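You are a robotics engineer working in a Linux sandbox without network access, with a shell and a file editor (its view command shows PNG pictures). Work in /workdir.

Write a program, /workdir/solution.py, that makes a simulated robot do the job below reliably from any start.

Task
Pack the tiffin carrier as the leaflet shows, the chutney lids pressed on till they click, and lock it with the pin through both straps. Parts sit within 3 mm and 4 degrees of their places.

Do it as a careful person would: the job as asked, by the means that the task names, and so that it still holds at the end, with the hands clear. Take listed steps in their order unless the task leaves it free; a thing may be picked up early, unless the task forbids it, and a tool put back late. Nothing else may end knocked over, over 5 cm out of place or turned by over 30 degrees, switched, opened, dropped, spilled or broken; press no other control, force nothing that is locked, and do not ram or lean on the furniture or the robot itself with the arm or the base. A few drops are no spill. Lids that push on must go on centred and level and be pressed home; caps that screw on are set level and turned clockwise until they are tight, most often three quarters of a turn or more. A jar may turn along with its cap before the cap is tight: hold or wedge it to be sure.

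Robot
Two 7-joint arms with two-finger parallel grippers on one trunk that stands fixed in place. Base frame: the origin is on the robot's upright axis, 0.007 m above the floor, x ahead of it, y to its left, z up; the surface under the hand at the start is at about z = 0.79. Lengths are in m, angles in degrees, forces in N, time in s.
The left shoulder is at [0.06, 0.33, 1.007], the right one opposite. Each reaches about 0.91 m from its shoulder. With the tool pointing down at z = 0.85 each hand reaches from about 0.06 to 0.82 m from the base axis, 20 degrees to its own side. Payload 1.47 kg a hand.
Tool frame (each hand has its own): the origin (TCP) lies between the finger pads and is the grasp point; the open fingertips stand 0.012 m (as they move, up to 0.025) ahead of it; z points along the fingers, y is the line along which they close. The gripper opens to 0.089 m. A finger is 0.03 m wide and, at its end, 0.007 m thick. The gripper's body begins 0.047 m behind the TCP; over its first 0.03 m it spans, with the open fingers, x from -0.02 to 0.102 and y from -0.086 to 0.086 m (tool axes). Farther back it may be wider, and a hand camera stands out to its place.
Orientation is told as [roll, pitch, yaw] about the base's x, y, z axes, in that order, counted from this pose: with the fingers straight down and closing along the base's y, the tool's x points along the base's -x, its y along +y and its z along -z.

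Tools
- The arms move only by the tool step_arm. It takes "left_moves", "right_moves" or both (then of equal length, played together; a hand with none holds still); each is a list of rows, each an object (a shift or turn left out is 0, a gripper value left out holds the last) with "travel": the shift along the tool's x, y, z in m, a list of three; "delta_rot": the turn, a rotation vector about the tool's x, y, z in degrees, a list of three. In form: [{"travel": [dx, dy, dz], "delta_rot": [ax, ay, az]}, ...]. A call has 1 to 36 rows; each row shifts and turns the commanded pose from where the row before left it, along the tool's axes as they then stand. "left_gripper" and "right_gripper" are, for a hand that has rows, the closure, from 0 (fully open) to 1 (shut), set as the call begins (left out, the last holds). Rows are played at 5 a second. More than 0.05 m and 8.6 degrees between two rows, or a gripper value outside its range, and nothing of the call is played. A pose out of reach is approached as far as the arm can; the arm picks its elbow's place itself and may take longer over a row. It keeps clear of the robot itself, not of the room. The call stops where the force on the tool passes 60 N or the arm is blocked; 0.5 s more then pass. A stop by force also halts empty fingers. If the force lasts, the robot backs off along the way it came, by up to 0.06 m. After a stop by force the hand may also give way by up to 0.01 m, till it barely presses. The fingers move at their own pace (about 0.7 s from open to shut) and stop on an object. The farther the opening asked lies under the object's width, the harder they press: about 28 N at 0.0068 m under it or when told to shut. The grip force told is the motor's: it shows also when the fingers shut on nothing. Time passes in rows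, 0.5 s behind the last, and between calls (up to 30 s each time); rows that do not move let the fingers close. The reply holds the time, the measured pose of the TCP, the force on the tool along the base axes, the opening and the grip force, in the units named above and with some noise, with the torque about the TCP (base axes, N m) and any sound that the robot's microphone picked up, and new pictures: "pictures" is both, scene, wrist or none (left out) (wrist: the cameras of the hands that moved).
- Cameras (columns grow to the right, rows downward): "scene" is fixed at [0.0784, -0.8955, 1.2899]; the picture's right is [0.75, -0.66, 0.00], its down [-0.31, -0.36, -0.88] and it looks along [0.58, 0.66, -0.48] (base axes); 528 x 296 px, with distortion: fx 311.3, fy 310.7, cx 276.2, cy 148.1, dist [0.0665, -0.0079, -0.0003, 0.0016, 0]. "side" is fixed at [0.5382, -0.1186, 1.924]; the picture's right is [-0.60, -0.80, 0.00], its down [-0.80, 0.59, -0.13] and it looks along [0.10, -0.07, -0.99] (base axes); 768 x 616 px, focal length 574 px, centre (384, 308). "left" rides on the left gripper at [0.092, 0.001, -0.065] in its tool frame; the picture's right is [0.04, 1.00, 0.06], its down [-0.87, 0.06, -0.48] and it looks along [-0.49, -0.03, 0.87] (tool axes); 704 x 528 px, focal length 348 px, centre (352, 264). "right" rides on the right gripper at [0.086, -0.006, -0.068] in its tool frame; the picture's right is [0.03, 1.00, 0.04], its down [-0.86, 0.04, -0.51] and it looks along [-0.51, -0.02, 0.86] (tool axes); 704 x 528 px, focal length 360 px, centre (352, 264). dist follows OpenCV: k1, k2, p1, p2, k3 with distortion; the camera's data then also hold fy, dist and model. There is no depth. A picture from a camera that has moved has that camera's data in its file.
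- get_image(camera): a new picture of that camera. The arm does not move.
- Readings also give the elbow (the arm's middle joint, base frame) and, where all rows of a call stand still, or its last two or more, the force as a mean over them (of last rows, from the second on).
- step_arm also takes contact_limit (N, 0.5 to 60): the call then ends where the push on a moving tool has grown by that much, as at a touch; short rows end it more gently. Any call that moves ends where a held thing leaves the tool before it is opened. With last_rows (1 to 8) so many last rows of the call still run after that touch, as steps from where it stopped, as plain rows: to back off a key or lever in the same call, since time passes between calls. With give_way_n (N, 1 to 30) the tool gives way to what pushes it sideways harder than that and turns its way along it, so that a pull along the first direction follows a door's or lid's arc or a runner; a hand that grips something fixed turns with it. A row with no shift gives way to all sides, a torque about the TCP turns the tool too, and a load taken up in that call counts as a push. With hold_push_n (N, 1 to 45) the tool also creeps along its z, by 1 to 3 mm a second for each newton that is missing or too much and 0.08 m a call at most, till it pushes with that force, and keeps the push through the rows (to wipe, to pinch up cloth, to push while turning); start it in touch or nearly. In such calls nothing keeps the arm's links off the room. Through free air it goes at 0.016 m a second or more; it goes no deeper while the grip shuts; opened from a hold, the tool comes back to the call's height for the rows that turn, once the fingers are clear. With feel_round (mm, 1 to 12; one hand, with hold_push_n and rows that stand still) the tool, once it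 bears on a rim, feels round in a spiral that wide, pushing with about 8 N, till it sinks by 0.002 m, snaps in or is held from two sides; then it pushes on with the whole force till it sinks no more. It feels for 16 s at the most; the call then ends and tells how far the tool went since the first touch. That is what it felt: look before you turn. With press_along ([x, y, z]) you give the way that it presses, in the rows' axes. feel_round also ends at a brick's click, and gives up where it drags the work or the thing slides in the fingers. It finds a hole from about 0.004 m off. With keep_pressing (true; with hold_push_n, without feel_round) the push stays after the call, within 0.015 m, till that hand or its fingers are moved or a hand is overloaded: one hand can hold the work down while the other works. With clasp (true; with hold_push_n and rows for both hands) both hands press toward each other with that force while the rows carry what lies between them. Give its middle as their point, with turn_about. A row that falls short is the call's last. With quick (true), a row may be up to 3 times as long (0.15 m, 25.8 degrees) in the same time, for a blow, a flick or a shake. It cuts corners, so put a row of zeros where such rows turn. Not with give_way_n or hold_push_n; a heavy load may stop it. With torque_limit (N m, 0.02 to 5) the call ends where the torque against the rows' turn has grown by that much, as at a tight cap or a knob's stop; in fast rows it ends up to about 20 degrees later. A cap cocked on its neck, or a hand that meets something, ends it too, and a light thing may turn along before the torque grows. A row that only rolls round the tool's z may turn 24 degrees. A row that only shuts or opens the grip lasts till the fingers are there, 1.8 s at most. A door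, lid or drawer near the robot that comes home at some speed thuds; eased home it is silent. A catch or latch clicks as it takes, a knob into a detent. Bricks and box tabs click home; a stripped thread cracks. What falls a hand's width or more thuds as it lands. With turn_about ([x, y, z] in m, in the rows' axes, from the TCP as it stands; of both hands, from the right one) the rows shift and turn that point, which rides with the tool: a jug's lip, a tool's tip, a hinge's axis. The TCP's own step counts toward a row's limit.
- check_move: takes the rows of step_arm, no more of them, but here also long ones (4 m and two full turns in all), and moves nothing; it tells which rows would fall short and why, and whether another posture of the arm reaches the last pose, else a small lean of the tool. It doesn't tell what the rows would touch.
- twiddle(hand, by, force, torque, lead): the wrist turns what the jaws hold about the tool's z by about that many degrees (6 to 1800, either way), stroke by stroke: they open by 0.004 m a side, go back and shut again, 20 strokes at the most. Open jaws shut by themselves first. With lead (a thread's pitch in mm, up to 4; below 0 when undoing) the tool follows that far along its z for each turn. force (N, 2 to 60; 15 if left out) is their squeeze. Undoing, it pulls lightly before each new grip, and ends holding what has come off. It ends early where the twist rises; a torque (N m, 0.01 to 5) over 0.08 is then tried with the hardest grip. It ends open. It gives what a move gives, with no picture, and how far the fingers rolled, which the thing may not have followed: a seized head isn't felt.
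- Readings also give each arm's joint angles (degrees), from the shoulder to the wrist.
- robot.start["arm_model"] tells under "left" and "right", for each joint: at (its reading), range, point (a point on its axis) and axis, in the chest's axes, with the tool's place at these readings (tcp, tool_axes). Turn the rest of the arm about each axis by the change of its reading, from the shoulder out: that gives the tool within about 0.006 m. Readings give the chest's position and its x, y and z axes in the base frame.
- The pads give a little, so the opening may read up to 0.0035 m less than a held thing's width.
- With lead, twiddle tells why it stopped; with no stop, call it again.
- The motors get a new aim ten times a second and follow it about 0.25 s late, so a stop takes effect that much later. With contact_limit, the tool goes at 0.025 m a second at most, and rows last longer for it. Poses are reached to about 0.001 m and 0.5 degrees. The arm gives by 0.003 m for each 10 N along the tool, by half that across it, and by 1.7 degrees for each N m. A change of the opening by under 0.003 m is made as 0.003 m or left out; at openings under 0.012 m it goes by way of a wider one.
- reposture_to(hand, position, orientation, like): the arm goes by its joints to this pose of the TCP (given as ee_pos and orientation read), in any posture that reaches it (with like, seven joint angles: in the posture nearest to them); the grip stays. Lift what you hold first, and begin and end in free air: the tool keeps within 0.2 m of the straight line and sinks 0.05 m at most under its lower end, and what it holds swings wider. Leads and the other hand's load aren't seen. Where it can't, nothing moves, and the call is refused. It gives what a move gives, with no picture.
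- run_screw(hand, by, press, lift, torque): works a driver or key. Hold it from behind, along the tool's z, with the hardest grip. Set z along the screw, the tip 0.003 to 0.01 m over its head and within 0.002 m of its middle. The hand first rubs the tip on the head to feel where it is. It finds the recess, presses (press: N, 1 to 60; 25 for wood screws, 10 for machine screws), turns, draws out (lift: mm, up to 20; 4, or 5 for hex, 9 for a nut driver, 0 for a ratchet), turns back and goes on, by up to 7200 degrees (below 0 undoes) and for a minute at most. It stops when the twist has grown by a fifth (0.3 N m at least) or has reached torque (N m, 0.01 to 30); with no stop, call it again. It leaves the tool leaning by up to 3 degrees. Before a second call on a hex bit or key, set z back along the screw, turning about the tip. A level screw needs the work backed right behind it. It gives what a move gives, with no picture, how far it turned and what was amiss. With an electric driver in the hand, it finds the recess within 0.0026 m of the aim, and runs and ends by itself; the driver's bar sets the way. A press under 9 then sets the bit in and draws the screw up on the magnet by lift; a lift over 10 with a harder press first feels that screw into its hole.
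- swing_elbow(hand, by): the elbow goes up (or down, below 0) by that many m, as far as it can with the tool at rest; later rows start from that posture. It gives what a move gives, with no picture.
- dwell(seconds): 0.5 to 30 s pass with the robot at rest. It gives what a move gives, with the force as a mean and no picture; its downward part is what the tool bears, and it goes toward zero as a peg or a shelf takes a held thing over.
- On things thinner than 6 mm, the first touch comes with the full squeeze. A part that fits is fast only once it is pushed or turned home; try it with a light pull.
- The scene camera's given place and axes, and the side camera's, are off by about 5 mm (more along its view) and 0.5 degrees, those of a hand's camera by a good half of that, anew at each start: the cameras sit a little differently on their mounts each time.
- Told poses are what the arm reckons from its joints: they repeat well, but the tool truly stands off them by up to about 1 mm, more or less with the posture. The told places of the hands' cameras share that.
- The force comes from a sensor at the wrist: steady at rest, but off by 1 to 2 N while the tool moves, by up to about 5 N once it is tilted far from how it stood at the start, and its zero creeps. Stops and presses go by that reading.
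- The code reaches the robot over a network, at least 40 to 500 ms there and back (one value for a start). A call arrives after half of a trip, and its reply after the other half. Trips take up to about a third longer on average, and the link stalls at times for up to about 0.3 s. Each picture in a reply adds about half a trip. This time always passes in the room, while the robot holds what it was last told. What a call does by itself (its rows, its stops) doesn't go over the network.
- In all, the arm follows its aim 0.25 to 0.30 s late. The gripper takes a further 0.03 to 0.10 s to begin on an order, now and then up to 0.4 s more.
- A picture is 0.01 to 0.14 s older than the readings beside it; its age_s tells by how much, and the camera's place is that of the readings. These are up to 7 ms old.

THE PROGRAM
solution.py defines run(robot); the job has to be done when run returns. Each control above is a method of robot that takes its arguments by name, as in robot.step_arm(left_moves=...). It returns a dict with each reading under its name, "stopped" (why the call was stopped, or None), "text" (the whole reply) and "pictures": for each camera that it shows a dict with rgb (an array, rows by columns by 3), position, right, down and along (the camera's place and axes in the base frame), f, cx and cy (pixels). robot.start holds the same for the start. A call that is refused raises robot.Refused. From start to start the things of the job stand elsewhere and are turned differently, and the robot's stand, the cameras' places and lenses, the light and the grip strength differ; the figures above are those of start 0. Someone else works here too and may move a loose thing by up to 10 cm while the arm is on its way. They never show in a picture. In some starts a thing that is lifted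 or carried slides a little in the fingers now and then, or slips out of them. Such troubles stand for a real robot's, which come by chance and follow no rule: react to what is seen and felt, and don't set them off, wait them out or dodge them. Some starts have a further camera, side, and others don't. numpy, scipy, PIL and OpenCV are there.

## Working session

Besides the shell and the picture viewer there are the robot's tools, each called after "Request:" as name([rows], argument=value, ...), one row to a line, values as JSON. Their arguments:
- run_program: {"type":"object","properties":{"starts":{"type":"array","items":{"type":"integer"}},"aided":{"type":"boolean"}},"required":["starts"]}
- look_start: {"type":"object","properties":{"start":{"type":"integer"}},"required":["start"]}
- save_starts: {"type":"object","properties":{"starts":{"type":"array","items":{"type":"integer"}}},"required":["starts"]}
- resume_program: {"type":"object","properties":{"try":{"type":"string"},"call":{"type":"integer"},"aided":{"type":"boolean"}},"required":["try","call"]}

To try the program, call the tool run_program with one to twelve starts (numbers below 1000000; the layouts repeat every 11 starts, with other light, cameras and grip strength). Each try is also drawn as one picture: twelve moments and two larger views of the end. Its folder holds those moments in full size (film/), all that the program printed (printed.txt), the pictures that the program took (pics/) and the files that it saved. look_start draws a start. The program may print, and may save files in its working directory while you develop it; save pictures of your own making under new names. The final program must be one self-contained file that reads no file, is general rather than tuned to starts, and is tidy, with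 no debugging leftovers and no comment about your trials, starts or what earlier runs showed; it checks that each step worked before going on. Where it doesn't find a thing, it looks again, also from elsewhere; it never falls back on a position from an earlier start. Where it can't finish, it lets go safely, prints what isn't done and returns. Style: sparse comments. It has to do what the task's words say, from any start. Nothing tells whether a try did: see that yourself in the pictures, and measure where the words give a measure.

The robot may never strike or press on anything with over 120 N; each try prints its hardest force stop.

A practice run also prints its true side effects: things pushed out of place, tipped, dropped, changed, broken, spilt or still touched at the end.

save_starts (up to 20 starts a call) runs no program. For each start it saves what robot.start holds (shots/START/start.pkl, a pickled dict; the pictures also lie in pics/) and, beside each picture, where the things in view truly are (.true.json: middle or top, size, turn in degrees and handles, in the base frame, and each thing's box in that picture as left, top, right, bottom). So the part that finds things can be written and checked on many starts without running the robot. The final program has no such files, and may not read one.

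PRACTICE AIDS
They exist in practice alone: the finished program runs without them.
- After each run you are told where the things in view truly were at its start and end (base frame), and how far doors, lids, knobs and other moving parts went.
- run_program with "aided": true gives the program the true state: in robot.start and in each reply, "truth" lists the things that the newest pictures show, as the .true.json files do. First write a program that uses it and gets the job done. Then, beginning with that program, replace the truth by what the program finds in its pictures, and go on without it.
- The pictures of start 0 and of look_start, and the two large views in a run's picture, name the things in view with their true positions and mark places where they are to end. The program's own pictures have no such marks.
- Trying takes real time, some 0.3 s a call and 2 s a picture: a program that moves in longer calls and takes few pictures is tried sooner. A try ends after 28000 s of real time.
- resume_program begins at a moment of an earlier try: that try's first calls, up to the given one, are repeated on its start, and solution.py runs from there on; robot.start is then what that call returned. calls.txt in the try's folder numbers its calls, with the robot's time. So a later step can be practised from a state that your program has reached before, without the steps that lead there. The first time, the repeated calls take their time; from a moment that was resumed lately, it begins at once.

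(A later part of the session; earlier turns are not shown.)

```bash
cd /workdir && cat src/h_job.py && cat dev/build.sh && cat dev/dbg2.py
```

```text
class Packer(Hands):
    """The leaflet's steps. Each may be begun again after a snag and goes on from what is packed."""

    def __init__(self, robot):
        super().__init__(robot)
        self.frame, self.slots, self.closed = None, {}, set()

    def packed(self, *kinds):
        return sorted((t for t in self.scene.things if t.packed and (t.kind in kinds or not kinds)), key=lambda t: t.p[2])

    def unpack(self, thing):
        thing.packed = False
        self.slots = {place: other for place, other in self.slots.items() if other is not thing}

    def spare(self, name):
        """The parts of this name that have no place yet; first any that fell into the carrier."""
        found = [t for t in self.scene.things if t.name == name and t not in self.slots.values()]
        if not found:
            raise Snag('no %s is to be seen' % name)
        return [t for t in found if t.packed] or found

    def missing(self, things):
        return PARTS - collections.Counter(t.name for t in {*things, *self.slots.values()})

    def look_round(self, attempt):
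        """Finds the carrier and all the loose parts, from other places at each attempt."""
        views = self.sweep(0.04 * (attempt % 3))
        if not self.calibrated:
            self.learn_cameras(views)
        if self.frame and len(self.packed()) == 1:
            self.frame.packed, self.frame = False, None
        if self.frame:
            self.find_carrier(views)
        known = [t for t in self.packed() if t is self.frame or t in self.slots.values()]
        self.scene.take_stock(views, self.missing(known), known)
        if self.frame:
            self.look_down(self.nearest_arm())
            for name in self.missing(self.scene.things):
                self.scene.things += self.search(name, views)
                self.scene.map_obstacles(views)

    def search(self, name, views):
        """Looks closely for a small thing that is not on the bare table: in the carrier, and on the other things."""
        top, size = self.top(), self.scene.scale
        if name == 'pin' and top.kind == 'lid':
            pin = Thing('pin', top.p, size)
            return [pin] * self.sight_pin(pin, 40)
        if not name.endswith(('idli', 'pot', 'cap')):
            return []
        glimpsed = self.scene.spot_askew(views, name, self.scene.z, Grid(2 * MM))[:2]
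        for spot in [top] * (top.kind == 'tin') + glimpsed + [t for t in self.scene.all('tin') if not t.packed]:
            arm = min(self.arms, key=lambda a: norm(a.shoulder - spot.p))
            self.withdraw(self.other(arm))
            closer = [self.view_of(arm, spot.outline_points(), unit(0.3 * heading(a) - UP), 0.19 * size) for a in (0, 120, 240)]
            floor = top.p[2] if spot is top else self.scene.z
            for thing in self.scene.spot_askew(closer, name, floor, Grid(1.5 * MM, spot.p[:2] - 0.11, spot.p[:2] + 0.11)):
                thing.packed = top.footprint_distance(thing.p) < 0
                return [thing]
        return []

    def top(self):
        return self.packed('frame', 'tin', 'lid')[-1]

    def carrier_points(self):
        top = self.top()
        radius, height = PROFILE[top.kind][0]
        straps = [[x * STRAP_OUT, y * STRAP_HALF, z] for x in (-1, 1) for y in (-1, 1) for z in (HOLE_HEIGHT, STRAP_TOP)]
        return np.r_[top.world(heading(np.arange(0, 360, 20)) * radius + UP * height), self.frame.world(straps)]

    def shift_carrier(self, shift, yaw=0.0):
        centre, spin = self.frame.p, turn(UP * yaw)
        for thing in self.packed():
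            thing.p, thing.R = centre + shift + spin @ (thing.p - centre), spin @ thing.R

    def resight(self, thing, view):
        """A packed part seen from a new posture shows how the whole carrier lies for that posture."""
        before = thing.p
        super().resight(thing, view)
        if thing.packed and norm(thing.p - before) < 3 * MM:
            shift, thing.p = thing.p - before, before
            self.shift_carrier(shift)

    def find_carrier(self, views):
        top, frame = self.top(), copy.copy(self.frame)
        found = [t for t in self.scene.spot(views, top.kind, height=frame.local(top.p)[2]) if norm(t.p - top.p) < 0.15]
        if not found:
            raise Snag('the carrier is not to be seen')
        self.shift_carrier(found[0].p - top.p)
        frame.p = self.frame.p
        frame.spin(views, frame.yaw + np.arange(-60, 61, 2.0))
        self.shift_carrier(0, wrap(frame.yaw - self.frame.yaw))

    def locate_carrier(self, view, most=0.015):
        top = copy.copy(self.top())
        if not self.refit(top, view) or norm(top.p - self.top().p) > most:
            raise Snag('the carrier is not where it was')
        self.shift_carrier(top.p - self.top().p)
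        self.top().R = top.R

    def look_down(self, arm, also=np.zeros((0, 3)), beside=None):
        """Measures the carrier from straight above, where its straps stand out against the table."""
        if not beside:
            self.withdraw(self.other(arm))
        view = self.view_of(arm, np.r_[self.carrier_points(), also], -UP, 0.19 * self.scene.scale, beside)
        self.locate_carrier(view)
        twins = [copy.copy(self.frame) for _ in range(13)]
        for twin, yaw in zip(twins, np.linspace(-9, 9, 13)):
            twin.p, twin.R = self.top().p * FLAT + UP * twin.p[2], turn(UP * yaw) @ twin.R
            twin.seek([view], 3)
            twin.fit([view], 2, (4, 4, 0), (0, 0, 4))
        twin = max(twins, key=lambda t: t.contrast([view])[0] - (norm((t.p - self.top().p) * FLAT) / (7 * MM)) ** 2)
        if twin.contrast([view])[0] < 0.3:
            raise Snag('the carrier has turned')
        self.frame.p, self.frame.R = twin.p, twin.R
        return view

    def place_at(self, point, yaw=0):
        """Tells a place in the carrier as that was last seen; places in a tin share its play in the frame."""
        def place():
            tins = [t for t in self.packed('tin') if 2 < point[2] - self.frame.local(t.p)[2] < 30]
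            play = sum((t.p - self.frame.p) * FLAT for t in tins)
            return self.frame.world(point) + play / 2, self.frame.R @ turn(UP * yaw)
        return place

    def take_for(self, things, place, rise, lift=0.012):
        """Picks one of the things up so that it can go to the place; returns the arm and the load's goal."""
        arms = self.arms[1:] if things[0].kind == 'pin' else self.arms
        for relay in (True, False):
            for thing in sorted(things, key=lambda t: norm(t.p - self.frame.p)):
                plan = self.planner.choose(arms, thing, alike(thing.kind, *place()), rise)
                if plan:
                    axes = place()[1].T @ plan[3][1]
                    return self.pick(thing, plan, lift), lambda: (place()[0], place()[1] @ axes)
            if relay and not things[0].packed:
                self.set_aside(things[0], self.frame.p)
        raise Snag('the %s cannot be got at' % things[0].kind)

    def fetch(self, things, place, rise):
        """Brings one of the things to hover `rise` above its place."""
        arm, goal = self.take_for(things, place, rise)
        self.unpack(arm.load)
        axes = [arm.putting(*goal())[1]]
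        self.travel(arm, *self.planner.viewpoint(arm, self.carrier_points(), axes, -UP, 0.14 * self.scene.scale))
        self.locate_carrier(self.check_load(arm), 0.006 if self.frame.filled else 0.015)
        self.travel(arm, *arm.putting(*goal(), rise))
        self.check_load(arm)
        arm.go(*arm.putting(*goal(), rise))
        return arm, goal

    def seat(self, arm, goal):
        """Lowers a tin or the lid into its seat, edging away from whatever holds it up, and centres it."""
        p, R = goal()
        aside = play = ([t for t in self.packed('frame', 'tin') if t is not arm.load][-1].p - p) * FLAT / 2
        for _ in range(7):
            arm.play([], rest=2)
            force, moment = arm.force, arm.moment
            if self.lower(arm, p + aside, R) > 2 * MM:
                arm.shift(-UP * 5 * MM, rest=2, pressing=True)
                contact = arm.p + np.cross(UP, arm.moment - moment) / max((arm.force - force)[2], 1)
                aside = aside + unit((arm.load.p - contact) * FLAT) * 1.1 * MM
                arm.shift(UP * 5 * MM)
            if arm.p[2] - arm.putting(p, R)[0][2] <= 2 * MM:
                arm.shift(-play)
                return
            arm.shift(UP * 4 * MM)
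            self.check_load(arm)
            arm.go(*arm.putting(p + aside, R, arm.load.p[2] - p[2]))
        raise Snag('the %s does not go home' % arm.load.kind)

    def leave(self, arm, goal):
        """Lets go of a part that is now packed."""
        thing, pose = arm.load, goal()
        self.let_go(arm)
        (thing.p, thing.R), thing.packed = pose, True
        if thing.kind in ('tin', 'lid'):
            self.frame.filled = self.frame.local(thing.p)[2] + PROFILE[thing.kind][0][1]
        if thing.kind in ('cap', 'idli'):
            thing.cue = 'any'
        return thing

    def nearest_arm(self):
        return min(self.arms, key=lambda a: norm(a.p - self.frame.p))

    def in_place(self, thing, place, within):
        """Looks whether a packed part sits level and within so many mm of its place."""
        arm = self.nearest_arm()
        view = self.look_down(arm)
        if thing.kind in ('tin', 'lid'):
            twin = copy.copy(thing)
            slant = self.view_of(arm, self.carrier_points(), unit(-UP - unit(arm.R[:, 0] * FLAT)), 0.19 * self.scene.scale)
            twin.fit([view, slant], 3, (6, 6, 6), (8, 8, 0))
            if norm(swing(UP, twin.R[:, 2])) > {'tin': 1.7, 'lid': 2.5}[thing.kind]:
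                return False
        elif thing.fit([view], 4, (8, 8, 0)) < 0.4 and not self.refit(thing, view):
            self.unpack(thing)
            raise Snag('the %s is not in the carrier' % thing.name)
        askew = thing.kind == 'lid' and abs(wrap(thing.yaw - self.frame.yaw - 90, 180)) > within
        return not askew and norm((thing.p - place()[0]) * FLAT) < within * MM

    def pack(self, name, point, rise=55, within=1.4):
        """Puts a part in its place and corrects it till it is seen to sit there."""
        place = self.place_at(point, 90 * (name == 'lid'))
        for attempt in range(5):
            thing = self.slots.get(tuple(point))
            if not thing:
                arm, goal = self.fetch(self.spare(name), place, rise * self.scene.scale * MM)
            elif self.in_place(thing, place, min(within + 0.25 * attempt, 2.6)):
                return
            else:
                arm, goal = self.take_for([thing], place, 0.008, 0.006)
            if name in ('tin', 'lid'):
                self.seat(arm, goal)
            else:
                self.set_down(arm, *goal())
            self.slots[tuple(point)] = self.leave(arm, goal)
        raise Snag('the %s does not stay in its place' % name)

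    def pack_idlis(self):
        # Tall straps leave the hand little room at the two front places, so there these are filled first.
        order = -1 if STRAP_TOP * self.scene.scale > 128 else 1
        points = [place + UP * (TIN_FEET[0] + TIN_FLOOR) for place in IDLI_PLACES[::order]]
        for point in points:
            self.pack('idli', point, within=1.9 if tuple(point) in self.slots else 1.4)
        for point in points[:2]:
            self.pack('idli', point, within=1.9)

    def bring_frame(self):
        """Stands the frame where both hands reach it, its straps left and right."""
        if self.frame:
            return
        frame = self.spare('frame')[0]
        site, yaw, in_the_way = self.planner.work_site(self.arms, frame)
        if norm(site - frame.p) > 0.03 or abs(wrap(yaw - frame.yaw)) > 10:
            for thing in in_the_way:
                self.set_aside(thing, site)
            if not self.move(frame, [(site, turn(UP * yaw))]):
                raise Snag('the frame cannot be got at')
        self.frame, frame.packed = frame, True

    @staticmethod
    def press(arm):
        """Presses straight down till something clicks in, making up for how the arm gives, and eases off the same way."""
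        p, R, way, arm.heard = arm.p, arm.R, [arm.aim], ''
        step = -(UP + 0.2 * heading(arm.azimuth(p, R))) * 3 * MM
        while not (arm.clicked and arm.p[2] < p[2] - 0.9 * MM) and arm.force[2] < HARDEST_PRESS and norm(arm.p - p) < 6 * MM:
            drift = (p - arm.p + 0.15 * MM * arm.force) * FLAT
            way.append((arm.aim[0] + step + drift, R @ arm.R.T @ arm.aim[1]))
            if arm.play(way[-1:], pressing=True):
                return
        arm.play(way[::-1], pressing=True)

    def set_cap(self, pot):
        """Lays a cap on a pot so that its skirt goes over the rim; one that nowhere sinks on is upside down."""
        mm = self.scene.scale * MM
        arm, goal = self.fetch(self.spare('cap'), lambda: (pot.p + UP * CAP_FOOT * mm, self.frame.R), 0.075)
        pot.fit([arm.view], 3, (8, 8, 0))
        for aside in (0 * X, X, -X, Y, -Y, 2 * X, -2 * X):
            p, R = goal()
            if self.lower(arm, p + arm.R @ aside * FLAT * 1.1 * MM, R) < 4.3 * mm:
                return self.leave(arm, goal)
            arm.shift(UP * 4 * MM)
            self.check_load(arm)
        self.turn_over(arm, self.frame.p)
        raise Snag('the cap did not go on the %s' % pot.name)

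    def press_cap(self, cap, pot):
        """Presses the middle of a cap, if it is seen to sit centred, with the shut fingertips; tells whether it is home."""
        arm = self.nearest_arm()
        if cap.fit([self.look_down(arm)], 4, (8, 8, 0)) < 0.55 or norm((cap.p - pot.p) * FLAT) > 5 * MM:
            return False
        p = cap.world(UP * CAP_TOP) + UP * tip_length(0)
        axes = [hand_axes(bearing(p - arm.shoulder) + side) for side in (-90, 90)]
        self.travel(arm, p + UP * 0.015, max(axes, key=lambda R: self.planner.gap(p, R, 0, [cap])), 0)
        arm.go(p - UP * 6 * MM, step=2 * MM, contact_limit=2.5)
        self.press(arm)
        home = arm.clicked or abs(arm.p[2] - p[2]) < 1.3 * MM
        arm.shift(UP * 0.04)
        return home

    def cap_pot(self, name):
        foot = POT_PLACES[name] + UP * (TIN_FEET[1] + TIN_FLOOR)
        point = foot + UP * CAP_FOOT
        if name not in self.closed:
            if tuple(point) not in self.slots:
                for cap in [t for t in self.spare('cap') if t.cue == 'any']:
                    self.set_aside(cap, self.frame.p)
                    cap.packed, cap.cue = False, 'solid'
                self.pack(name, foot, within=1.9)
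                self.slots[tuple(point)] = self.set_cap(self.slots[tuple(foot)])
            cap, pot = self.slots[tuple(point)], self.slots[tuple(foot)]
            if not self.press_cap(cap, pot) and not self.press_cap(cap, pot):
                self.unpack(cap)
                raise Snag('the cap of the %s does not click' % name)
            # From here on the cap stands for the closed pot.
            self.scene.things.remove(pot)
            self.closed.add(name)
        self.pack('cap', point, within=1.5)

    def check_upper_tin(self):
        self.pack('tin', UP * TIN_FEET[1], within=1.9)
        for name in POT_PLACES:
            self.cap_pot(name)

    def pin_place(self, out=0.0, sag=HOLE_PLAY):
        return self.frame.world([STRAP_OUT + PIN_GAP + PIN_HEAD + out, 0, HOLE_HEIGHT - sag]), self.frame.R

    def pin_out(self, pin):
        return self.frame.local(pin.p)[0] - (STRAP_OUT + PIN_GAP + PIN_HEAD)

    def watch_pin(self, arm):
        """Measures how the pin stands to the straps, with the free hand's camera till the other is over the carrier."""
        pin, watcher = arm.load, self.other(arm)
        if self.pin_out(pin) < 40:
            self.locate_carrier(self.check_load(arm))
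            return
        shaft = pin.world([X * x for x in np.linspace(-PIN_TIP, -90, 8)])
        above = self.look_down(watcher, shaft, arm)
        if self.pin_out(pin) > 125:
            aslant = self.view_of(watcher, shaft, self.frame.R @ unit(np.array([0.6, 1, -0.9])), 0.2 * self.scene.scale, arm)
            if pin.fit([above, aslant], 8, (3, 2, 2), (0, 6, 1), (pin.p, pin.R)) < 0.3:
                raise Snag('the pin is not to be seen in the hand')
            arm.take(pin)
        self.withdraw(watcher)

    def slide(self, arm, out, aside=0 * X, slant=0 * X):
        """Moves the pin along the line of the holes, in short stretches, till it is `out` mm from home or meets something."""
        start = self.pin_out(arm.load)
        for k, stop in enumerate(np.linspace(start, out, 2 + int(abs(out - start) / 23))):
            p, R = self.pin_place(stop, 0)
            if arm.go(*arm.putting(p + R @ aside, R @ turn(slant)), step=4 * MM, contact_limit=2 if k and out < start else 8):
                return

    def thread(self, arm):
        """Slides the pin through the straps by stages, giving way where it rubs and feeling round where its tip meets one."""
        slants, goal = collections.deque([0 * Y, 0 * Y, Y, -Y, UP, -UP]), math.inf
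        free, aside = arm.force, np.zeros(3)
        for _ in range(16):
            rub = (arm.force - free) @ self.frame.R * [0, 1, 1]
            self.watch_pin(arm)
            out = self.pin_out(arm.load)
            if abs(out) < 1.2:
                return
            if norm(rub) > 1:
                aside = np.clip(aside + unit(rub) * 0.8 * MM, -2.5 * MM, 2.5 * MM)
            elif out > goal + 3:
                self.slide(arm, out + 9, aside, slants[0])
                slants.rotate(-1)
            goal = next((stage for stage in PIN_STAGES if stage < out - 3), 0)
            self.slide(arm, goal, aside, slants[0])
        raise Snag('the pin does not go through')

    def sight_pin(self, pin, farthest):
        """Looks for the pin in the straps, up to so many mm from home; tells whether it is there."""
        ends = [self.pin_place(out)[0] for out in (-PIN_TIP - 6, farthest + PIN_HEAD)]
        view, found = self.look_down(self.nearest_arm(), np.array(ends * 6)), []
        for out, yaw in itertools.product(np.arange(-4, farthest + 12, 4), (0, -1.2, 1.2)):
            twin = copy.copy(pin)
            twin.p, twin.R, twin.packed = self.pin_place(out)[0], turn(UP * yaw) @ self.frame.R, True
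            found.append((twin.fit([view], 3, (8, 8, 0), (0, 0, 4)), twin))
        share, twin = max(found, key=lambda f: f[0])
        pin.p, pin.R, pin.packed = twin.p, twin.R, share > 0.45
        return pin.packed

    def lock(self):
        pin = self.spare('pin')[0]
        if not pin.packed:
            arm, _ = self.take_for([pin], self.pin_place, 0)
            self.travel(arm, *arm.putting(*self.pin_place(PIN_CLEAR, 0)))
            try:
                self.thread(arm)
            except Snag:
                self.slide(arm, PIN_CLEAR + 10)
                raise
            self.leave(arm, self.pin_place)
        for attempt in range(4):
            if not self.sight_pin(pin, self.pin_out(pin)):
                raise Snag('the pin is not in the carrier')
            miss = self.pin_out(pin) * pin.scale * MM
            if abs(miss) < (1.4 + 0.3 * attempt) * MM:
                return
            arm, _ = self.take_for([pin], self.pin_place, 0, 0)
            if miss > 6 * MM:
                self.thread(arm)
            else:
                arm.shift(-miss * self.frame.R[:, 0], step=2 * MM, contact_limit=4)
            self.leave(arm, self.pin_place)
        raise Snag('the pin does not stay in its place')

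    def steps(self):
        yield 'the frame', self.bring_frame
        yield 'the lower tin', functools.partial(self.pack, 'tin', UP * TIN_FEET[0], 118, 1.6)
        yield 'the idlis', self.pack_idlis
        yield 'the upper tin', functools.partial(self.pack, 'tin', UP * TIN_FEET[1], 79, 1.6)
        for name, point in POT_PLACES.items():
            yield 'the ' + name, functools.partial(self.pack, name, point + UP * (TIN_FEET[1] + TIN_FLOOR))
        for name in POT_PLACES:
            yield 'the lid of the ' + name, functools.partial(self.cap_pot, name)
        yield 'the check of the pots', self.check_upper_tin
        yield 'the lid', functools.partial(self.pack, 'lid', UP * LID_FOOT, 38, 1.6)
        yield 'the pin', self.lock


def run(robot):
    job = Packer(robot)
    to_do = collections.deque(job.steps())
    for attempt in range(MOST_SNAGS):
        try:
            job.free_hands()
            job.look_round(attempt)
            job.bring_frame()
            while to_do:
                to_do[0][1]()
                to_do.popleft()
            break
        except (Snag, robot.Refused) as snag:
            print('Snag:', snag)
    try:
        job.free_hands()
    except (Snag, robot.Refused) as snag:
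        print('The hands could not be taken clear:', snag)
    print('Not done: ' + ', '.join(name for name, _ in to_do) if to_do else 'The carrier is packed and locked.')
#!/bin/sh
cd /workdir; cat src/[a-h]_*.py dev/dbg.py dev/dbg2.py > solution.py; for l in "$@"; do echo "$l" >> solution.py; done; python -m pyflakes solution.py 2>/dev/null | head; python -m py_compile solution.py


_N = dict(tin='tiffin tin', lid='tiffin lid', frame='tiffin frame', cap='chutney pot lid', idli='idli', pin='locking pin', red='tomato chutney pot', green='mint chutney pot', dish='steel idli dish')
_H = dict(tin=22.25, lid=23, frame=55.25, cap=5.35, idli=9.85, pot=12, dish=9.6)
def _vs(t, v):
    if not getattr(v, 'truth', None) or t.kind == 'ring': return ''
    c = t.world([-72.5, 0, 0] if t.kind == 'pin' else [0, 0, _H[t.kind]])
    T = [u for u in v.truth if u['name'] == _N.get(t.kind) or (t.kind == 'pot' and u['name'].endswith('pot'))]
    if not T: return 'no truth'
    u = min(T, key=lambda u: norm(np.array(u['centre']) - c))
    return 'TRUTH d %s tilt %.1f/%s' % (((c - u['centre']) * 1e3).round(1), norm(swing(UP, t.R[:, 2])), u['tilt'])
_fit = Thing.fit; _mute = []
def _dfit(self, views, *a, **k):
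    p, R = self.p, self.R; r = _fit(self, views, *a, **k)
    if _mute: _mute.append(round(r, 2)); return r
    if len(views) < 3 and not _mute: LOG('    fit', self.kind, self.cue, '%.2f' % r, 'moved', ((self.p - p) * 1e3).round(1), turn_of(self.R @ R.T).round(1), _vs(self, views[-1]), views[-1].name)
    _pk.dump(([v.name for v in views], dict(vars(self)), p, R, a, k), _fits); _fits.flush()
    return r
Thing.fit = _dfit; _fits = open('fits.pkl', 'wb')
def _show(x):
    if isinstance(x, Thing): return x.kind
    if isinstance(x, Arm): return x.name
    if isinstance(x, Grasp): return 'tilt%.0f' % norm(facing_and_tilt(x.R)[1])
    if isinstance(x, (tuple, list)): return '(' + ' '.join(map(_show, x[:3])) + ')'
    if isinstance(x, np.ndarray): return str(x.round(4)) if x.ndim == 1 else ''
    if isinstance(x, float): return '%.4f' % x
    return str(x) if isinstance(x, (str, int, np.bool_, Exception)) else ''
def _trace(cls, name):
    f = getattr(cls, name)
    def g(self, *a, **k):
        LOG('>', name, '[%d]' % _n[1], *map(_show, a))
        try: r = f(self, *a, **k)
        except Snag as e:
            LOG('< SNAG', name, e); raise
        if _show(r): LOG('<', name, _show(r))
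        return r
    setattr(cls, name, g)
for _c in (Hands, Packer):
    for _k, _f in list(vars(_c).items()):
        if callable(_f) and not isinstance(_f, staticmethod) and _k not in ('__init__', 'other', 'approach', 'travel', 'withdraw', 'packed', 'loose', 'top', 'carrier_points', 'place_at', 'refit', 'view_of', 'check_load', 'locate_carrier', 'steps', 'spare', 'resight', 'missing', 'pin_place', 'pin_out', 'look_down', 'unpack', 'leave', 'sweep', 'set_down', 'shift_carrier', 'nearest_arm', 'take_for', 'move'): _trace(_c, _k)
def _static(cls, name):
    f = getattr(cls, name)
    def g(*a, **k):
        r = f(*a, **k); LOG('<', name, _show(r)); return r
    setattr(cls, name, staticmethod(g))
_static(Hands, 'lower')
_ld = Packer.look_down
def _dld(self, *a):
    _mute.append(0)
    try: v = _ld(self, *a)
    finally: sh = _mute[1:]; _mute.clear()
    T = [u for u in v.truth or [] if u['name'] == 'tiffin frame']
    LOG('    down', v.name, sh[:-13], 'play', ((self.top().p - self.frame.p) * 1e3)[:2].round(1), 'top', _vs(self.top(), v)[6:], 'frame %.2f' % self.frame.contrast([v])[0], _vs(self.frame, v)[6:-11], 'yaw %.1f' % self.frame.yaw, T[0]['yaw'] if T else '', 'eye', self.frame.local(v.eye).round())
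    return v
Packer.look_down = _dld
_cl = Hands.check_load
def _dcl(arm):
    t = arm.load; p, R = t.p, t.R; _mute.append(0)
    try: v = _cl(arm)
    finally: sh = _mute[1:]; _mute.clear()
    LOG('    load', t.kind, sh, 'moved(tool)', ((t.p - p) @ arm.R * 1e3).round(1), (turn_of(t.R @ R.T) @ arm.R).round(1), _vs(t, v), v.name)
    _pk.dump(([v.name], dict(vars(t)), p, R, (0,) * 4, {}), _fits); _fits.flush()
    return v
Hands.check_load = staticmethod(_dcl)
def SAVE(job, done):
    _pk.dump((dict(vars(job.scene), things=[vars(t) for t in job.scene.things], grid=None), [vars(a.lens) for a in job.arms], (done, {k: job.scene.things.index(t) if t in job.scene.things else vars(t) for k, t in job.slots.items()})), open('state%d.pkl' % _n[1], 'wb')); LOG('STATE', _n[1], done)
_steps = Packer.steps
RESUME = None; SKIP_LOOK = True; HOOK = lambda job: 0
def _dsteps(self):
    skip = 0
    if RESUME:
        d, lenses, (skip, slots) = _pk.load(open(RESUME, 'rb')); th = d.pop('things'); d.pop('grid'); vars(self.scene).update(d)
        for t in th:
            T = Thing(t['kind'], t['p'], t['scale']); vars(T).update(t); self.scene.things.append(T)
        for k, t in slots.items():
            self.slots[k] = self.scene.things[t] if isinstance(t, int) else Thing(t['kind'], t['p'], t['scale'], cue=t['cue'])
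        for a, l in zip(self.arms, lenses): vars(a.lens).update(l); a.aim = a.p, a.R; a.look()
        self.closed = {t.name for t in self.slots.values() if t not in self.scene.things}; self.calibrated = True; self.frame = (self.packed('frame') or [None])[0]
        HOOK(self)
        for name in ('free_hands', 'look_round') * SKIP_LOOK:
            setattr(self, name, lambda *a, name=name: delattr(self, name))
    def wrapped(k, name, f):
        def g():
            if k >= STOP_AT: return
            SAVE(self, k); LOG('=====', name); f()
        return g
    return [(name, wrapped(k, name, f)) for k, (name, f) in enumerate(_steps(self))][skip:]
Packer.steps = _dsteps; STOP_AT = 99; MOST_SNAGS = 4
_run = run
def run(robot):
    import traceback
    try: _run(robot)
    except Exception: LOG(traceback.format_exc()); print(traceback.format_exc()[-300:])
```

```bash
cd /workdir && cat src/a_geom.py src/e_scene.py src/f_plan.py
```

```text
"""Packs and locks a tiffin carrier with two arms, guided by the hand cameras and by touch."""
import collections
import contextlib
import copy
import functools
import itertools
import math

import cv2
import numpy as np
from scipy import ndimage
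from scipy.spatial.transform import Rotation

MM = 0.001
X, Y, UP = np.eye(3)
FLAT = np.array([1.0, 1.0, 0.0])
DOWN = np.diag([-1.0, 1.0, -1.0])
OPEN = 0.0889
# The gripper's body, the camera and the wrist as boxes in the tool frame.
HAND_BOXES = list(np.array([((-25, -50, -77), (25, 50, -47)), ((62, -32, -110), (118, 32, -48)), ((-38, -52, -150), (38, 52, -77)),
                            ((-55, -20, -125), (75, 20, -82)), ((-45, -45, -290), (45, 45, -150))]) * MM)


def norm(v):
    return np.linalg.norm(v, axis=-1)


def unit(v):
    return v / np.maximum(norm(v), 1e-12)[..., None]


def turn(vector):
    return Rotation.from_rotvec(np.array(vector, float), degrees=True).as_matrix()


def turn_of(R):
    return Rotation.from_matrix(R).as_rotvec(degrees=True)


def heading(angle):
    a = np.radians(angle)
    return np.stack([np.cos(a), np.sin(a), 0 * a], -1)


def bearing(v):
    return math.degrees(math.atan2(v[1], v[0]))


def wrap(angle, period=360):
    return (angle + period / 2) % period - period / 2


def swing(a, b):
    """The shortest rotation vector that takes direction a to direction b."""
    axis = np.cross(a, b)
    return unit(axis) * math.degrees(math.atan2(norm(axis), a @ b))


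def hand_axes(facing, lean=0.0, side=0.0):
    """Tool axes with the camera toward `facing`; a lean swings the fingertips that way."""
    return turn(UP * (facing + 180)) @ DOWN @ turn(X * side) @ turn(Y * lean)


def tip_length(width):
    """How far the fingertips stand ahead of the TCP."""
    return math.sqrt(0.055 ** 2 - (width / 2 - 0.009) ** 2) - 0.030


def finger_boxes(width):
    """The fingers as (low corner, high corner) boxes in the tool frame."""
    steps = [(15, 7, 0, 38), (8, 13, 7, 44), (13, 13, 38, 70), (9, 44, 69, 95)]
    steps += [(9, up - 27, up, up + 5) for up in range(44, 69, 5)]
    boxes = []
    for half, thick, near, far in steps:
        for side in (-1, 1):
            ys = sorted((side * width / 2, side * (width / 2 + thick * MM)))
            tip = tip_length(width)
            boxes.append(np.array([[-half * MM, ys[0], tip - far * MM], [half * MM, ys[1], tip - near * MM]]))
    return boxes


def corners(box):
    return np.array(list(itertools.product(*np.transpose(box))))


@functools.lru_cache(maxsize=None)
def hand_points(width_mm, spacing):
    """Points on the hand in the tool frame, and the least gap that each must keep."""
    points, gaps = [], []
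    for k, box in enumerate(finger_boxes(width_mm * MM) + HAND_BOXES):
        step = spacing * (1 if k < 19 else 2)
        grid = np.meshgrid(*(np.linspace(a, b, 2 + int((b - a) / step)) for a, b in box.T))
        cloud = np.stack(grid, -1).reshape(-1, 3)
        points.append(cloud[((cloud == box[0])[:, :2].any(1)) | (cloud == box[1]).any(1)])
        gaps.append(np.full(len(points[-1]), 0.5 * MM if k < 4 else 2.5 * MM))
    return np.concatenate(points), np.concatenate(gaps)


def carrier_rings(views):
    """The rims of the tins, lid and frame, known by having one size and lying on two levels."""
    rings = [Thing('ring', centre, radius / (59 * MM)) for centre, radius, _ in
             rings_in(views, np.arange(42, 104, 2.0) * MM, 0.78)]
    rings = max(([b for b in rings if abs(b.scale / a.scale - 1) < 0.05 and abs(b.p[2] - a.p[2]) < 0.075]
                 for a in rings), key=len, default=[])
    if len(rings) < 2:
        raise Snag('the tins are not to be seen')
    calibrate(views, rings)
    return rings


class Scene:
    """The table, the parts on it and whatever else stands in the way."""

    def __init__(self):
        self.z, self.scale, self.middle, self.things = None, None, None, []
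        self.grid = Grid(0.01)
        self.inland, self.room = np.zeros(self.grid.xy.shape[:2]), None

    def gauge(self, rings):
        """Takes the table's height and the parts' size from the rims."""
        def explained(rim):
            drops = [(rim.p[2] - r.p[2]) / (rim.scale * MM) for r in rings]
            high = [(r, PROFILE['tin'][0][1]) for r, d in zip(rings, drops) if abs(d) < 6]
            low = [(r, 6.1) for r, d in zip(rings, drops) if abs(d - 38.2) < 7]
            return [m for m in high + low if abs(m[0].scale / rim.scale - 1) < 0.025] if low else []

        rims = max(map(explained, rings), key=len)
        if not rims:
            raise Snag('the tins are not to be seen')
        self.scale = np.mean([r.scale for r, _ in rims]) * 59 / 59.38
        self.z = np.mean([r.p[2] - h * self.scale * MM for r, h in rims])
        self.middle = np.min([norm(self.grid.xy - r.p[:2]) for r, _ in rims], 0) < 0.2

    def all(self, kind):
        return [t for t in self.things if t.kind == kind]

    def spot(self, views, kind, cue='solid', height=0.0):
        """Things of a round kind that stand `height` above the table, best first."""
        radius, top = max(PROFILE[kind])
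        mm = self.scale * MM
        # The foot of a bottle matches half the outline of a small white thing.
        least, found = {'idli': 0.72, 'cap': 0.62}.get(kind, 0.5) if cue == 'solid' else 0.5, []
        for centre, _, _ in disc_peaks(views, cue, [radius * mm], self.z + (height + top) * mm, Grid(2 * MM), 0.3)[:8]:
            thing = Thing(kind, centre - UP * top * mm, self.scale, cue=cue)
            if kind in ('lid', 'frame') and thing.spin(views, np.arange(-180, 0, 2.0)) < 0.45:
                continue
            share = thing.fit(views, 4, twist=(0, 0, 10 * (kind in BOXES)))
            if share > least:
                found.append((share + thing.contrast(views)[0], thing))
        return [thing for _, thing in sorted(found, key=lambda f: -f[0])]

    def spot_askew(self, views, name, floor, grid):
        """Small things that may lie askew on others, a little above the height `floor`, best first."""
        kind, cue = (name.split()[::-1] + ['pale'])[:2]
        (radius, top), mm, found, best = max(PROFILE[kind]), self.scale * MM, [], []
        for height in range(0, 49, 8):
            for centre, _, _ in disc_peaks(views, cue, [radius * mm], floor + (height + top) * mm, grid, 0.15)[:8]:
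                for tilt in (0, 40):
                    thing = Thing(kind, centre - UP * top * mm, self.scale, cue=cue if kind == 'pot' else 'any')
                    found.append((thing.fit(views, 4, (10, 10, 10), (tilt, tilt, 0)) - tilt / 600, thing))
        for share, thing in sorted(found, key=lambda f: -f[0]):
            new = all(norm(thing.p - t.p) > (9 if t.kind == kind else 20) * mm for t in self.all('idli') + self.all('cap'))
            if share > 0.55 and new and self.grid.read(self.inland, thing.p) > -0.04:
                best += [thing] * all(norm(thing.p - t.p) > 0.05 for t in best)
        return best

    def spot_pin(self, views):
        grid, z = Grid(2 * MM), self.z + 6 * self.scale * MM
        dark, seen = 0.0, 0.0
        for view in views:
            uv = view.project(grid.points(z))
            dark, seen = dark + sample(view.lens.dark(view.rgb) * view.clear, uv), seen + sample(view.clear, uv)
        dark /= np.maximum(seen, 1)
        blob = cv2.GaussianBlur(dark, (0, 0), 3 * self.scale) - cv2.GaussianBlur(dark, (0, 0), 9 * self.scale)
        blob *= self.grid.read(self.inland, grid.xy) > 0.01
        found = []
        for i, j in sorted(np.argwhere((blob > 0.15) & (blob == cv2.dilate(blob, np.ones((15, 15))))),
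                           key=lambda at: -blob[tuple(at)])[:4]:
            pin = Thing('pin', np.r_[grid.xy[i, j], z], self.scale)
            near = sorted(views, key=lambda v: norm(v.eye - pin.p) - sample(v.clear, v.project(pin.p[None]))[0])[:3]
            pin.spin(near, np.arange(0, 360, 1.5))
            pin.seek(near, 5)
            pin.R = pin.R @ turn(-Y)
            pin.fit(near, 4, twist=(0, 0, 10))
            found.append((min(pin.contrast(near, which=slice(k, k + 1))[0] for k in (0, 1)), pin))
        return [pin for match, pin in sorted(found, key=lambda f: -f[0]) if match > 0.25]

    def map_table(self, views):
        """How far each cell lies inside the table's edge."""
        bare, seen = 0.0, 0.0
        for view in views:
            uv = view.project(self.grid.points(self.z))
            lit = view.rgb[..., 2] > 0.4 * view.lens.light
            bare += sample((1 - view.lens.solid(view.rgb)) * lit * view.clear, uv)
            seen += sample(view.clear, uv)
        labels, _ = ndimage.label(ndimage.binary_opening(bare > 0.7 * np.maximum(seen, 1), iterations=2))
        cells = np.argwhere(np.isin(labels, labels[self.middle & (labels > 0)]))
        if not len(cells):
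            raise Snag('the table is not to be seen')
        top = (self.inland > 0).astype(np.uint8)
        cv2.fillConvexPoly(top, cv2.convexHull(cells[:, ::-1].astype(np.int32)), 1)
        self.inland = (ndimage.distance_transform_edt(top) - ndimage.distance_transform_edt(1 - top)) * self.grid.cell

    def map_obstacles(self, views):
        """The distance, from any point, to things on the table that are not parts of the job."""
        cells = np.array([self.grid.points(self.z + h) for h in np.arange(0, 0.275, self.grid.cell)])
        odd, plain, places = [], [], [view.project(cells) for view in views]
        for view in views:
            pixels = np.moveaxis(np.mgrid[:view.rgb.shape[0], :view.rgb.shape[1]][::-1], 0, -1)
            judged = view.clear * (self.grid.read(self.inland, view.lift(view.eye + view.ray(pixels), self.z)) > 0.021)
            mask = ((view.lens.solid(view.rgb) > 0.6) | (warmth(view.rgb) < 1.6 * view.lens.table - 0.3)) * judged
            for thing in self.things:
                view.paint(mask, thing.outline_points(), 0, 7)
            odd.append(cv2.dilate(cv2.medianBlur(mask, 3), np.ones((9, 9))))
            plain.append(judged * (1 - odd[-1]))
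        strange, bare = (sum(map(sample, masks, places)) for masks in (odd, plain))
        possible = strange + 0.5 > 3.5 * bare
        standing = np.minimum.accumulate(possible) & (strange[0] > 0.9)
        # Polished walls mirror the table, so of some things only the top is seen.
        for mask, uv in zip(odd, places):
            for u, v in np.unique(uv[standing] // 4, axis=0).astype(int) * 4:
                cv2.circle(mask, (u, v), 14, 0, -1)
        taken = standing | (possible & (sum(map(sample, odd, places)) > 1.9))
        for k in range(1, len(taken)):
            taken[k] |= taken[k - 1] & (bare[k] < 0.5)
        taken = np.pad(np.maximum.accumulate(taken[::-1])[::-1], ((0, 12), (0, 0), (0, 0)))
        taken[0, -1, -1] = True
        self.room = (ndimage.distance_transform_edt(~taken) - 1.0) * self.grid.cell

    def clearance(self, points, ignore=()):
        """From points to the nearest thing, the table left out."""
        index = np.concatenate([points[..., 2:] - self.z, points[..., :2] - self.grid.low], -1) / self.grid.cell
        gap = ndimage.map_coordinates(self.room, np.moveaxis(index, -1, 0), order=1, mode='nearest')
        for thing in self.things:
            if thing not in ignore:
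                near = norm(points - thing.p) < norm(thing.hull).max() + 0.05
                gap[near] = np.minimum(gap[near], thing.distance(points[near]))
        return gap

    def take_stock(self, views, wanted, known):
        """Finds the loose parts anew, so many of each name; `known` things are kept as they are."""
        self.things = list(known)
        self.map_table(views)
        for name, count in wanted.items():
            found = self.spot_pin(views) if name == 'pin' else self.spot(views, *name.split()[::-1])
            rims = [(t.p, max(PROFILE[t.kind])[0] * t.scale * MM) for t in self.things if t.kind != 'pin']
            found = [t for t in found if all(norm((t.p - p) * FLAT) > r for p, r in rims)]
            if name == 'idli':
                found = self.spot(views, name, 'on leaf', LEAF) + found
            self.things += [t for t in found if self.grid.read(self.inland, t.p) > -0.04][:count]
        self.map_obstacles(views)


Grasp = collections.namedtuple('Grasp', 'p R width cost')
# Per kind, in mm: how much wider than the thing the fingers stand when they come, and when they leave.
SPARE = {'tin': (18, 12), 'frame': (20, 14), 'lid': (24, 16), 'pin': (13, 13), 'pot': (12, 5), 'cap': (12, 5), 'idli': (7, 4)}
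BERTH = 0.022


def grasps_of(thing):
    """Ways to hold a thing, as tool poses in its axes."""
    mm, kind = thing.scale * MM, thing.kind
    width = {'tin': 3 * mm + 2 * MM, 'frame': 3 * mm, 'lid': 13 * mm, 'pin': 12.5 * mm,
             'pot': 43 * mm, 'cap': 49.5 * mm, 'idli': 43.7 * mm}[kind]
    if kind == 'tin':
        ways = [(0, 0, 0, Y * k * (57.5 * mm - 0.8 * MM) + UP * (44.5 * mm - 11 * MM), 11) for k in (-1, 1)]
    elif kind == 'frame':
        ways = [(facing, 0, 0, X * k * 62.5 * mm + UP * (STRAP_TOP * mm - 16 * MM), 16) for k in (-1, 1) for facing in (-90, 90)]
    elif kind == 'lid':
        ways = [(0, side, 0, UP * HANDLE_HEIGHT * mm, 12) for side in (0, -12, 12, -24, 24, -36, 36)]
    elif kind == 'pin':
        ways = [(facing, side, 0, X * max(2 * MM, 17 * MM - PIN_HEAD * mm), None)
                for facing in (180, 0) for side in range(-18, 19, 3)]
    else:
        shifts = (0, -3, 3, -6, 6, -9, 9) if kind == 'idli' else (0, -6, 6)
        ways = [(0, 0, shift, UP * {'pot': 20, 'cap': 7, 'idli': 10.5}[kind] * mm, None) for shift in shifts]
    grasps, leans = [], (0, 7, 14, 21, 29, 37, 45, -7, -14, -21, -29, -37) + (3.5, 10.5, 17.5) * (kind == 'idli')
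    for (facing, side, shift, centre, depth), lean in itertools.product(ways, leans):
        R = hand_axes(facing, lean, side)
        centre = centre + R[:, 0] * shift * MM
        if depth is None:
            lowest = {'pot': 8 * MM, 'cap': 2 * MM, 'idli': 2.5 * MM, 'pin': 0.8 * MM - 6 * mm}[kind]
            corner = 15 * MM * abs(R[2, 0]) + (width / 2 + 7 * MM) * abs(R[2, 1])
            depth = (centre[2] - corner - lowest) / -R[2, 2] / MM
        if depth > 1:
            cost = (abs(lean) + 1.5 * abs(side)) / 45 + abs(shift) / 25 + (max(0, 5 - depth) / 4 + (facing == 0)) * (kind == 'pin')
            grasps.append(Grasp(centre + R[:, 2] * (depth * MM - tip_length(width)), R, width, cost))
    return sorted(grasps, key=lambda g: g.cost)


def alike(kind, p, R):
    """The poses that are as good as this one, the part being symmetric."""
    step = {'lid': 180, 'frame': 360, 'pin': 360, 'idli': 5}.get(kind, 10)
    return [(p, R @ turn(UP * yaw)) for yaw in range(0, 360, step)]


class Planner:
    def __init__(self, scene):
        self.scene = scene

    @property
    def above_parts(self):
        return self.scene.z + 0.06 * self.scene.scale

    def gap(self, p, R, width, ignore=(), spacing=7 * MM):
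        points, least = hand_points(round(width / MM), spacing)
        points = points @ R.T + p
        above = points[least > MM, 2].min() - self.scene.z - 5 * MM
        return min(above, np.min(self.scene.clearance(points, ignore) - least))

    def best_pose(self, arm, thing, grasp, poses, spare, rise, floor=-math.inf):
        """Of these poses of the thing, the one that suits the arm and the grasp best, and its merit up to 2."""
        options = []
        for pose in poses:
            p, R = pose[0] + pose[1] @ grasp.p, pose[1] @ grasp.R
            slack = min(arm.slack(p, R), arm.slack(p + UP * rise, R))
            if slack > 8 * MM and abs(arm.twist(p, R)) < 158:
                options.append((min(slack / 0.05, 1) - max(0, abs(arm.twist(p, R)) - 60) / 400, p, R, pose))
        best = floor, None
        for ease, p, R, pose in sorted(options, key=lambda o: -o[0]):
            if ease + 1 <= best[0]:
                break
            gap = self.gap(p, R, grasp.width + spare * MM, [thing])
            merit = ease + 1 - 3 * math.exp(-gap / (3 * MM))
            if gap > -1.5 * MM and merit > best[0]:
                best = merit, pose
        return best

    def choose(self, arms, thing, goals, rise):
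        """The arm, grasp and the thing's poses for taking it to one of the goals, or None."""
        best, plan = -math.inf, None
        come, leave = SPARE[thing.kind]
        starts, tall = alike(thing.kind, thing.p, thing.R), min(thing.hull[:, 2].max(), 0.035) + 0.01
        for grasp, arm in itertools.product(grasps_of(thing), arms):
            need = best + grasp.cost + 0.02
            there, start = self.best_pose(arm, thing, grasp, starts, leave if thing.packed else come, tall, need - 2)
            if start:
                here, goal = self.best_pose(arm, thing, grasp, goals, leave, rise, need - there)
                if goal:
                    best, plan = there + here - grasp.cost, (arm, grasp, start, goal)
        return plan

    def route(self, arm, p, R, width):
        """Poses from where the arm is to a goal, as low as keeps the hand and its load clear."""
        body = hand_points(round(max(width, arm.width) / MM), 14 * MM)[0]
        if arm.load:
            body = np.r_[body, (arm.load.outline_points() - arm.p) @ arm.R]
        start, goal = (arm.p, arm.R), (p, R)

        def margin(stops):
            poses = [start] + [q for a, b in zip(stops, stops[1:]) for q in arm.line(a, b, 0.015, 6)]
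            clouds = np.array([body @ R1.T + arm.within_reach(p1, R1) for p1, R1 in poses])
            gaps = self.scene.clearance(clouds, [arm.load]).min(1)
            way = np.r_[0, np.cumsum(norm(np.diff(clouds, axis=0) * FLAT).mean(1))]
            return np.min(gaps - np.minimum(BERTH, np.minimum(gaps[0] + way / 2, gaps[-1] + (way[-1] - way) / 2)))

        best = -math.inf, None
        low = max(arm.p[2], p[2])
        if norm((p - arm.p) * FLAT) > 0.05:
            low = max(low, self.above_parts - min((body @ Q[2]).min() for Q in (arm.R, R)))
        for back, z in itertools.product((0, 0.1, 0.2), np.arange(low, max(low, self.scene.z + 0.42) + 0.01, 0.025)):
            over = [(arm.within_reach(q * FLAT + UP * z, Q), Q) for q, Q in (start, goal)]
            aside = [(q - heading(arm.azimuth(q, Q)) * min(back, norm((q - arm.shoulder) * FLAT) - 0.36), Q) for q, Q in over]
            stops = [start, over[0]] + aside * (back > 0) + [over[1], goal]
            found = margin(stops)
            if found > best[0] + MM:
                best = found, stops
            if best[0] > -2 * MM:
                break
        if best[0] < -0.024:
            raise Snag('the way is not clear')
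        stops, pace = best[1], (0.03, 7) if arm.load else (0.045, 8.3)
        if arm.load and norm((p - arm.p) * FLAT) > 0.15:
            lower = self.drape(arm, body, stops)
            stops = lower if margin(lower) > min(best[0], 0) - 3 * MM else stops
        poses = [start]
        for a, b in zip(stops, stops[1:]):
            if norm(a[0] - b[0]) > 0.1 * MM or not np.allclose(a[1], b[1]):
                corner = len(poses) > 1 and unit(poses[-1][0] - poses[-2][0]) @ unit(b[0] - a[0]) < 0.7
                poses += poses[-1:] * int(corner) + [(arm.within_reach(*q), q[1]) for q in arm.line(a, b, *pace)]
        return poses[1:] + [goal] * 2

    def drape(self, arm, body, stops):
        """Lets the level part of a route down to just above what lies under it."""
        height = stops[1][0][2]
        level = [(p * FLAT + UP * height, R) for p, R in stops[:1] + stops[2:-2] + stops[-1:]]
        poses = level[:1] + [q for a, b in zip(level, level[1:]) for q in arm.line(a, b, 0.025, 6)]
        clouds = np.array([body @ R.T + p for p, R in poses])
        drops = clouds[..., 2].min(1) - self.above_parts
        tight = drops > 0
        while tight.any():
            tight[tight] = self.scene.clearance((clouds - UP * drops[:, None, None])[tight], [arm.load]).min(1) < BERTH
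            drops[tight] -= 0.012
            tight &= drops > 0
        drops = ndimage.minimum_filter1d(np.maximum(drops, 0), 3)
        for end in (0, -1):
            drops[end] = min(drops[end], height - stops[end][0][2])
        index = np.arange(len(drops))
        drops = np.min(drops + 0.05 * abs(index - index[:, None]), 1)
        return stops[:1] + [(p - UP * drop, R) for (p, R), drop in zip(poses, drops)] + stops[-1:]

    def viewpoint(self, arm, points, axes, direction, distance, beside=None):
        """A tool pose, with one of these axes, from which the camera sees the points along about that direction."""
        last = copy.copy(arm.view)
        last.width = arm.width
        last.refresh()
        carried = (arm.load.outline_points() - arm.p) @ arm.R if arm.load else np.zeros((1, 3))
        last.paint(last.clear, carried @ last.R.T + last.p, 0, 5)
        clear = cv2.blur(last.clear, (41, 41), borderType=cv2.BORDER_CONSTANT) ** 2
        pixels = np.array(list(itertools.product(np.linspace(0.18, 0.82, 7), np.linspace(0.15, 0.75, 6)))) * clear.shape[::-1]
        rays = np.tile(unit(last.ray(pixels)) @ last.R, (3, 1))
        far = np.repeat([1, 1.25, 1.6], len(pixels))
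        options = []
        for R in axes:
            ps = points.mean(0) - ((last.eye - last.p) @ last.R + rays * far[:, None] * distance) @ R.T
            seen = sample(clear, last.project((points - ps[:, None]) @ R @ last.R.T + last.p)).mean(1)
            merit = (5 * seen - 1.5 * norm(rays @ R.T - direction) - 0.8 * far - 1.5 * norm(ps - arm.p)
                     - norm(turn_of(R @ arm.R.T)) / 200)
            if arm.load:
                merit -= 12 * np.maximum(0.09 - self.scene.grid.read(self.scene.inland, ps + R @ carried.mean(0)), 0)
            options += [(m, p, R) for m, p, slack in zip(merit, ps, arm.slack(ps, R)) if slack > 0.012]
        border = np.max((hand_points(30, 14 * MM)[0] @ beside.R[1] + beside.p[1]) * arm.side) + 0.04 if beside else -math.inf
        for _, p, R in sorted(options, key=lambda o: -o[0]):
            cloud = np.r_[hand_points(round(arm.width / MM), 14 * MM)[0], carried] @ R.T + p
            if (abs(arm.twist(p, R)) < 162 and cloud[:, 2].min() > self.scene.z + 0.02
                    and np.min(cloud[:, 1] * arm.side) > border and self.scene.clearance(cloud, [arm.load]).min() > 0.018):
                return p, R
        raise Snag('there is no place to look from')

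    def free_poses(self, arms, thing, avoid):
        """Handy poses in which to put a thing down on the table, away from the point `avoid`."""
        scene = self.scene
        cells = scene.grid.points(scene.z + 2 * MM)
        room = np.min([scene.inland, scene.room[0], norm((cells - avoid) * FLAT) - STRAP_OUT * scene.scale * MM - 0.01]
                      + [other.footprint_distance(cells) for other in scene.things if other is not thing], 0)
        reaches = [np.maximum(norm((cells - a.shoulder) * FLAT), 0.6) for a in arms]
        far = np.min([r + max(0, norm((thing.p - a.shoulder) * FLAT) - 0.74) for r, a in zip(reaches, arms)], 0)
        far += 0.15 * norm(cells - thing.p) + (reaches[-1] if thing.kind == 'pin' else 0)
        poses = []
        for yaw in range(0, 360, 30):
            R = turn(UP * (yaw + thing.yaw))
            spare = np.min([scene.grid.read(room, cells + point) for point in np.unique(thing.hull * FLAT, axis=0) @ R.T], 0)
            cost = np.where(spare > 0.014, far - np.minimum(spare, 0.035), np.inf)
            for _ in range(3):
                if np.isfinite(cost.min()):
                    spot = cells[np.unravel_index(cost.argmin(), cost.shape)]
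                    poses.append((spot * FLAT + UP * (thing.p[2] if thing.kind == 'pin' else scene.z), R))
                    cost[norm(cells - spot) < 0.1] = np.inf
        return poses

    def work_site(self, arms, frame):
        """Where the frame should stand for both hands to reach it, its turn there, and what is in the way."""
        scene, radius = self.scene, STRAP_OUT * self.scene.scale * MM
        cells = scene.grid.points(scene.z)
        fixed = np.min([scene.room[0]] + [dish.footprint_distance(cells) for dish in scene.all('dish')], 0)
        loose = [t for t in scene.things if t.kind not in ('frame', 'dish') and not t.packed]
        blocks = np.array([t.footprint_distance(cells) < radius + 0.016 for t in loose])
        far = np.max([norm((cells - a.shoulder) * FLAT) for a in arms], 0)
        cost = (np.maximum(far - 0.57, 0) / 0.07) ** 2 + blocks.sum(0) + np.maximum(0.16 - scene.room[9], 0) / 0.04
        cost += np.maximum(radius + 0.035 - scene.inland, 0) / 0.03
        cost[(scene.inland < radius + 0.012) | (fixed < radius + 0.015)] = np.inf
        at = np.unravel_index(cost.argmin(), cost.shape)

        def pin_room(yaw):
            lane = cells[at] + (np.linspace(0, 240, 20)[:, None] * heading(yaw) + UP * HOLE_HEIGHT) * scene.scale * MM
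            return min(scene.clearance(lane, scene.things).min(), 0.08) - abs(yaw + 90) / 3000

        return cells[at], max(range(-130, -49, 10), key=pin_room), [t for t, b in zip(loose, blocks) if b[at]]
```

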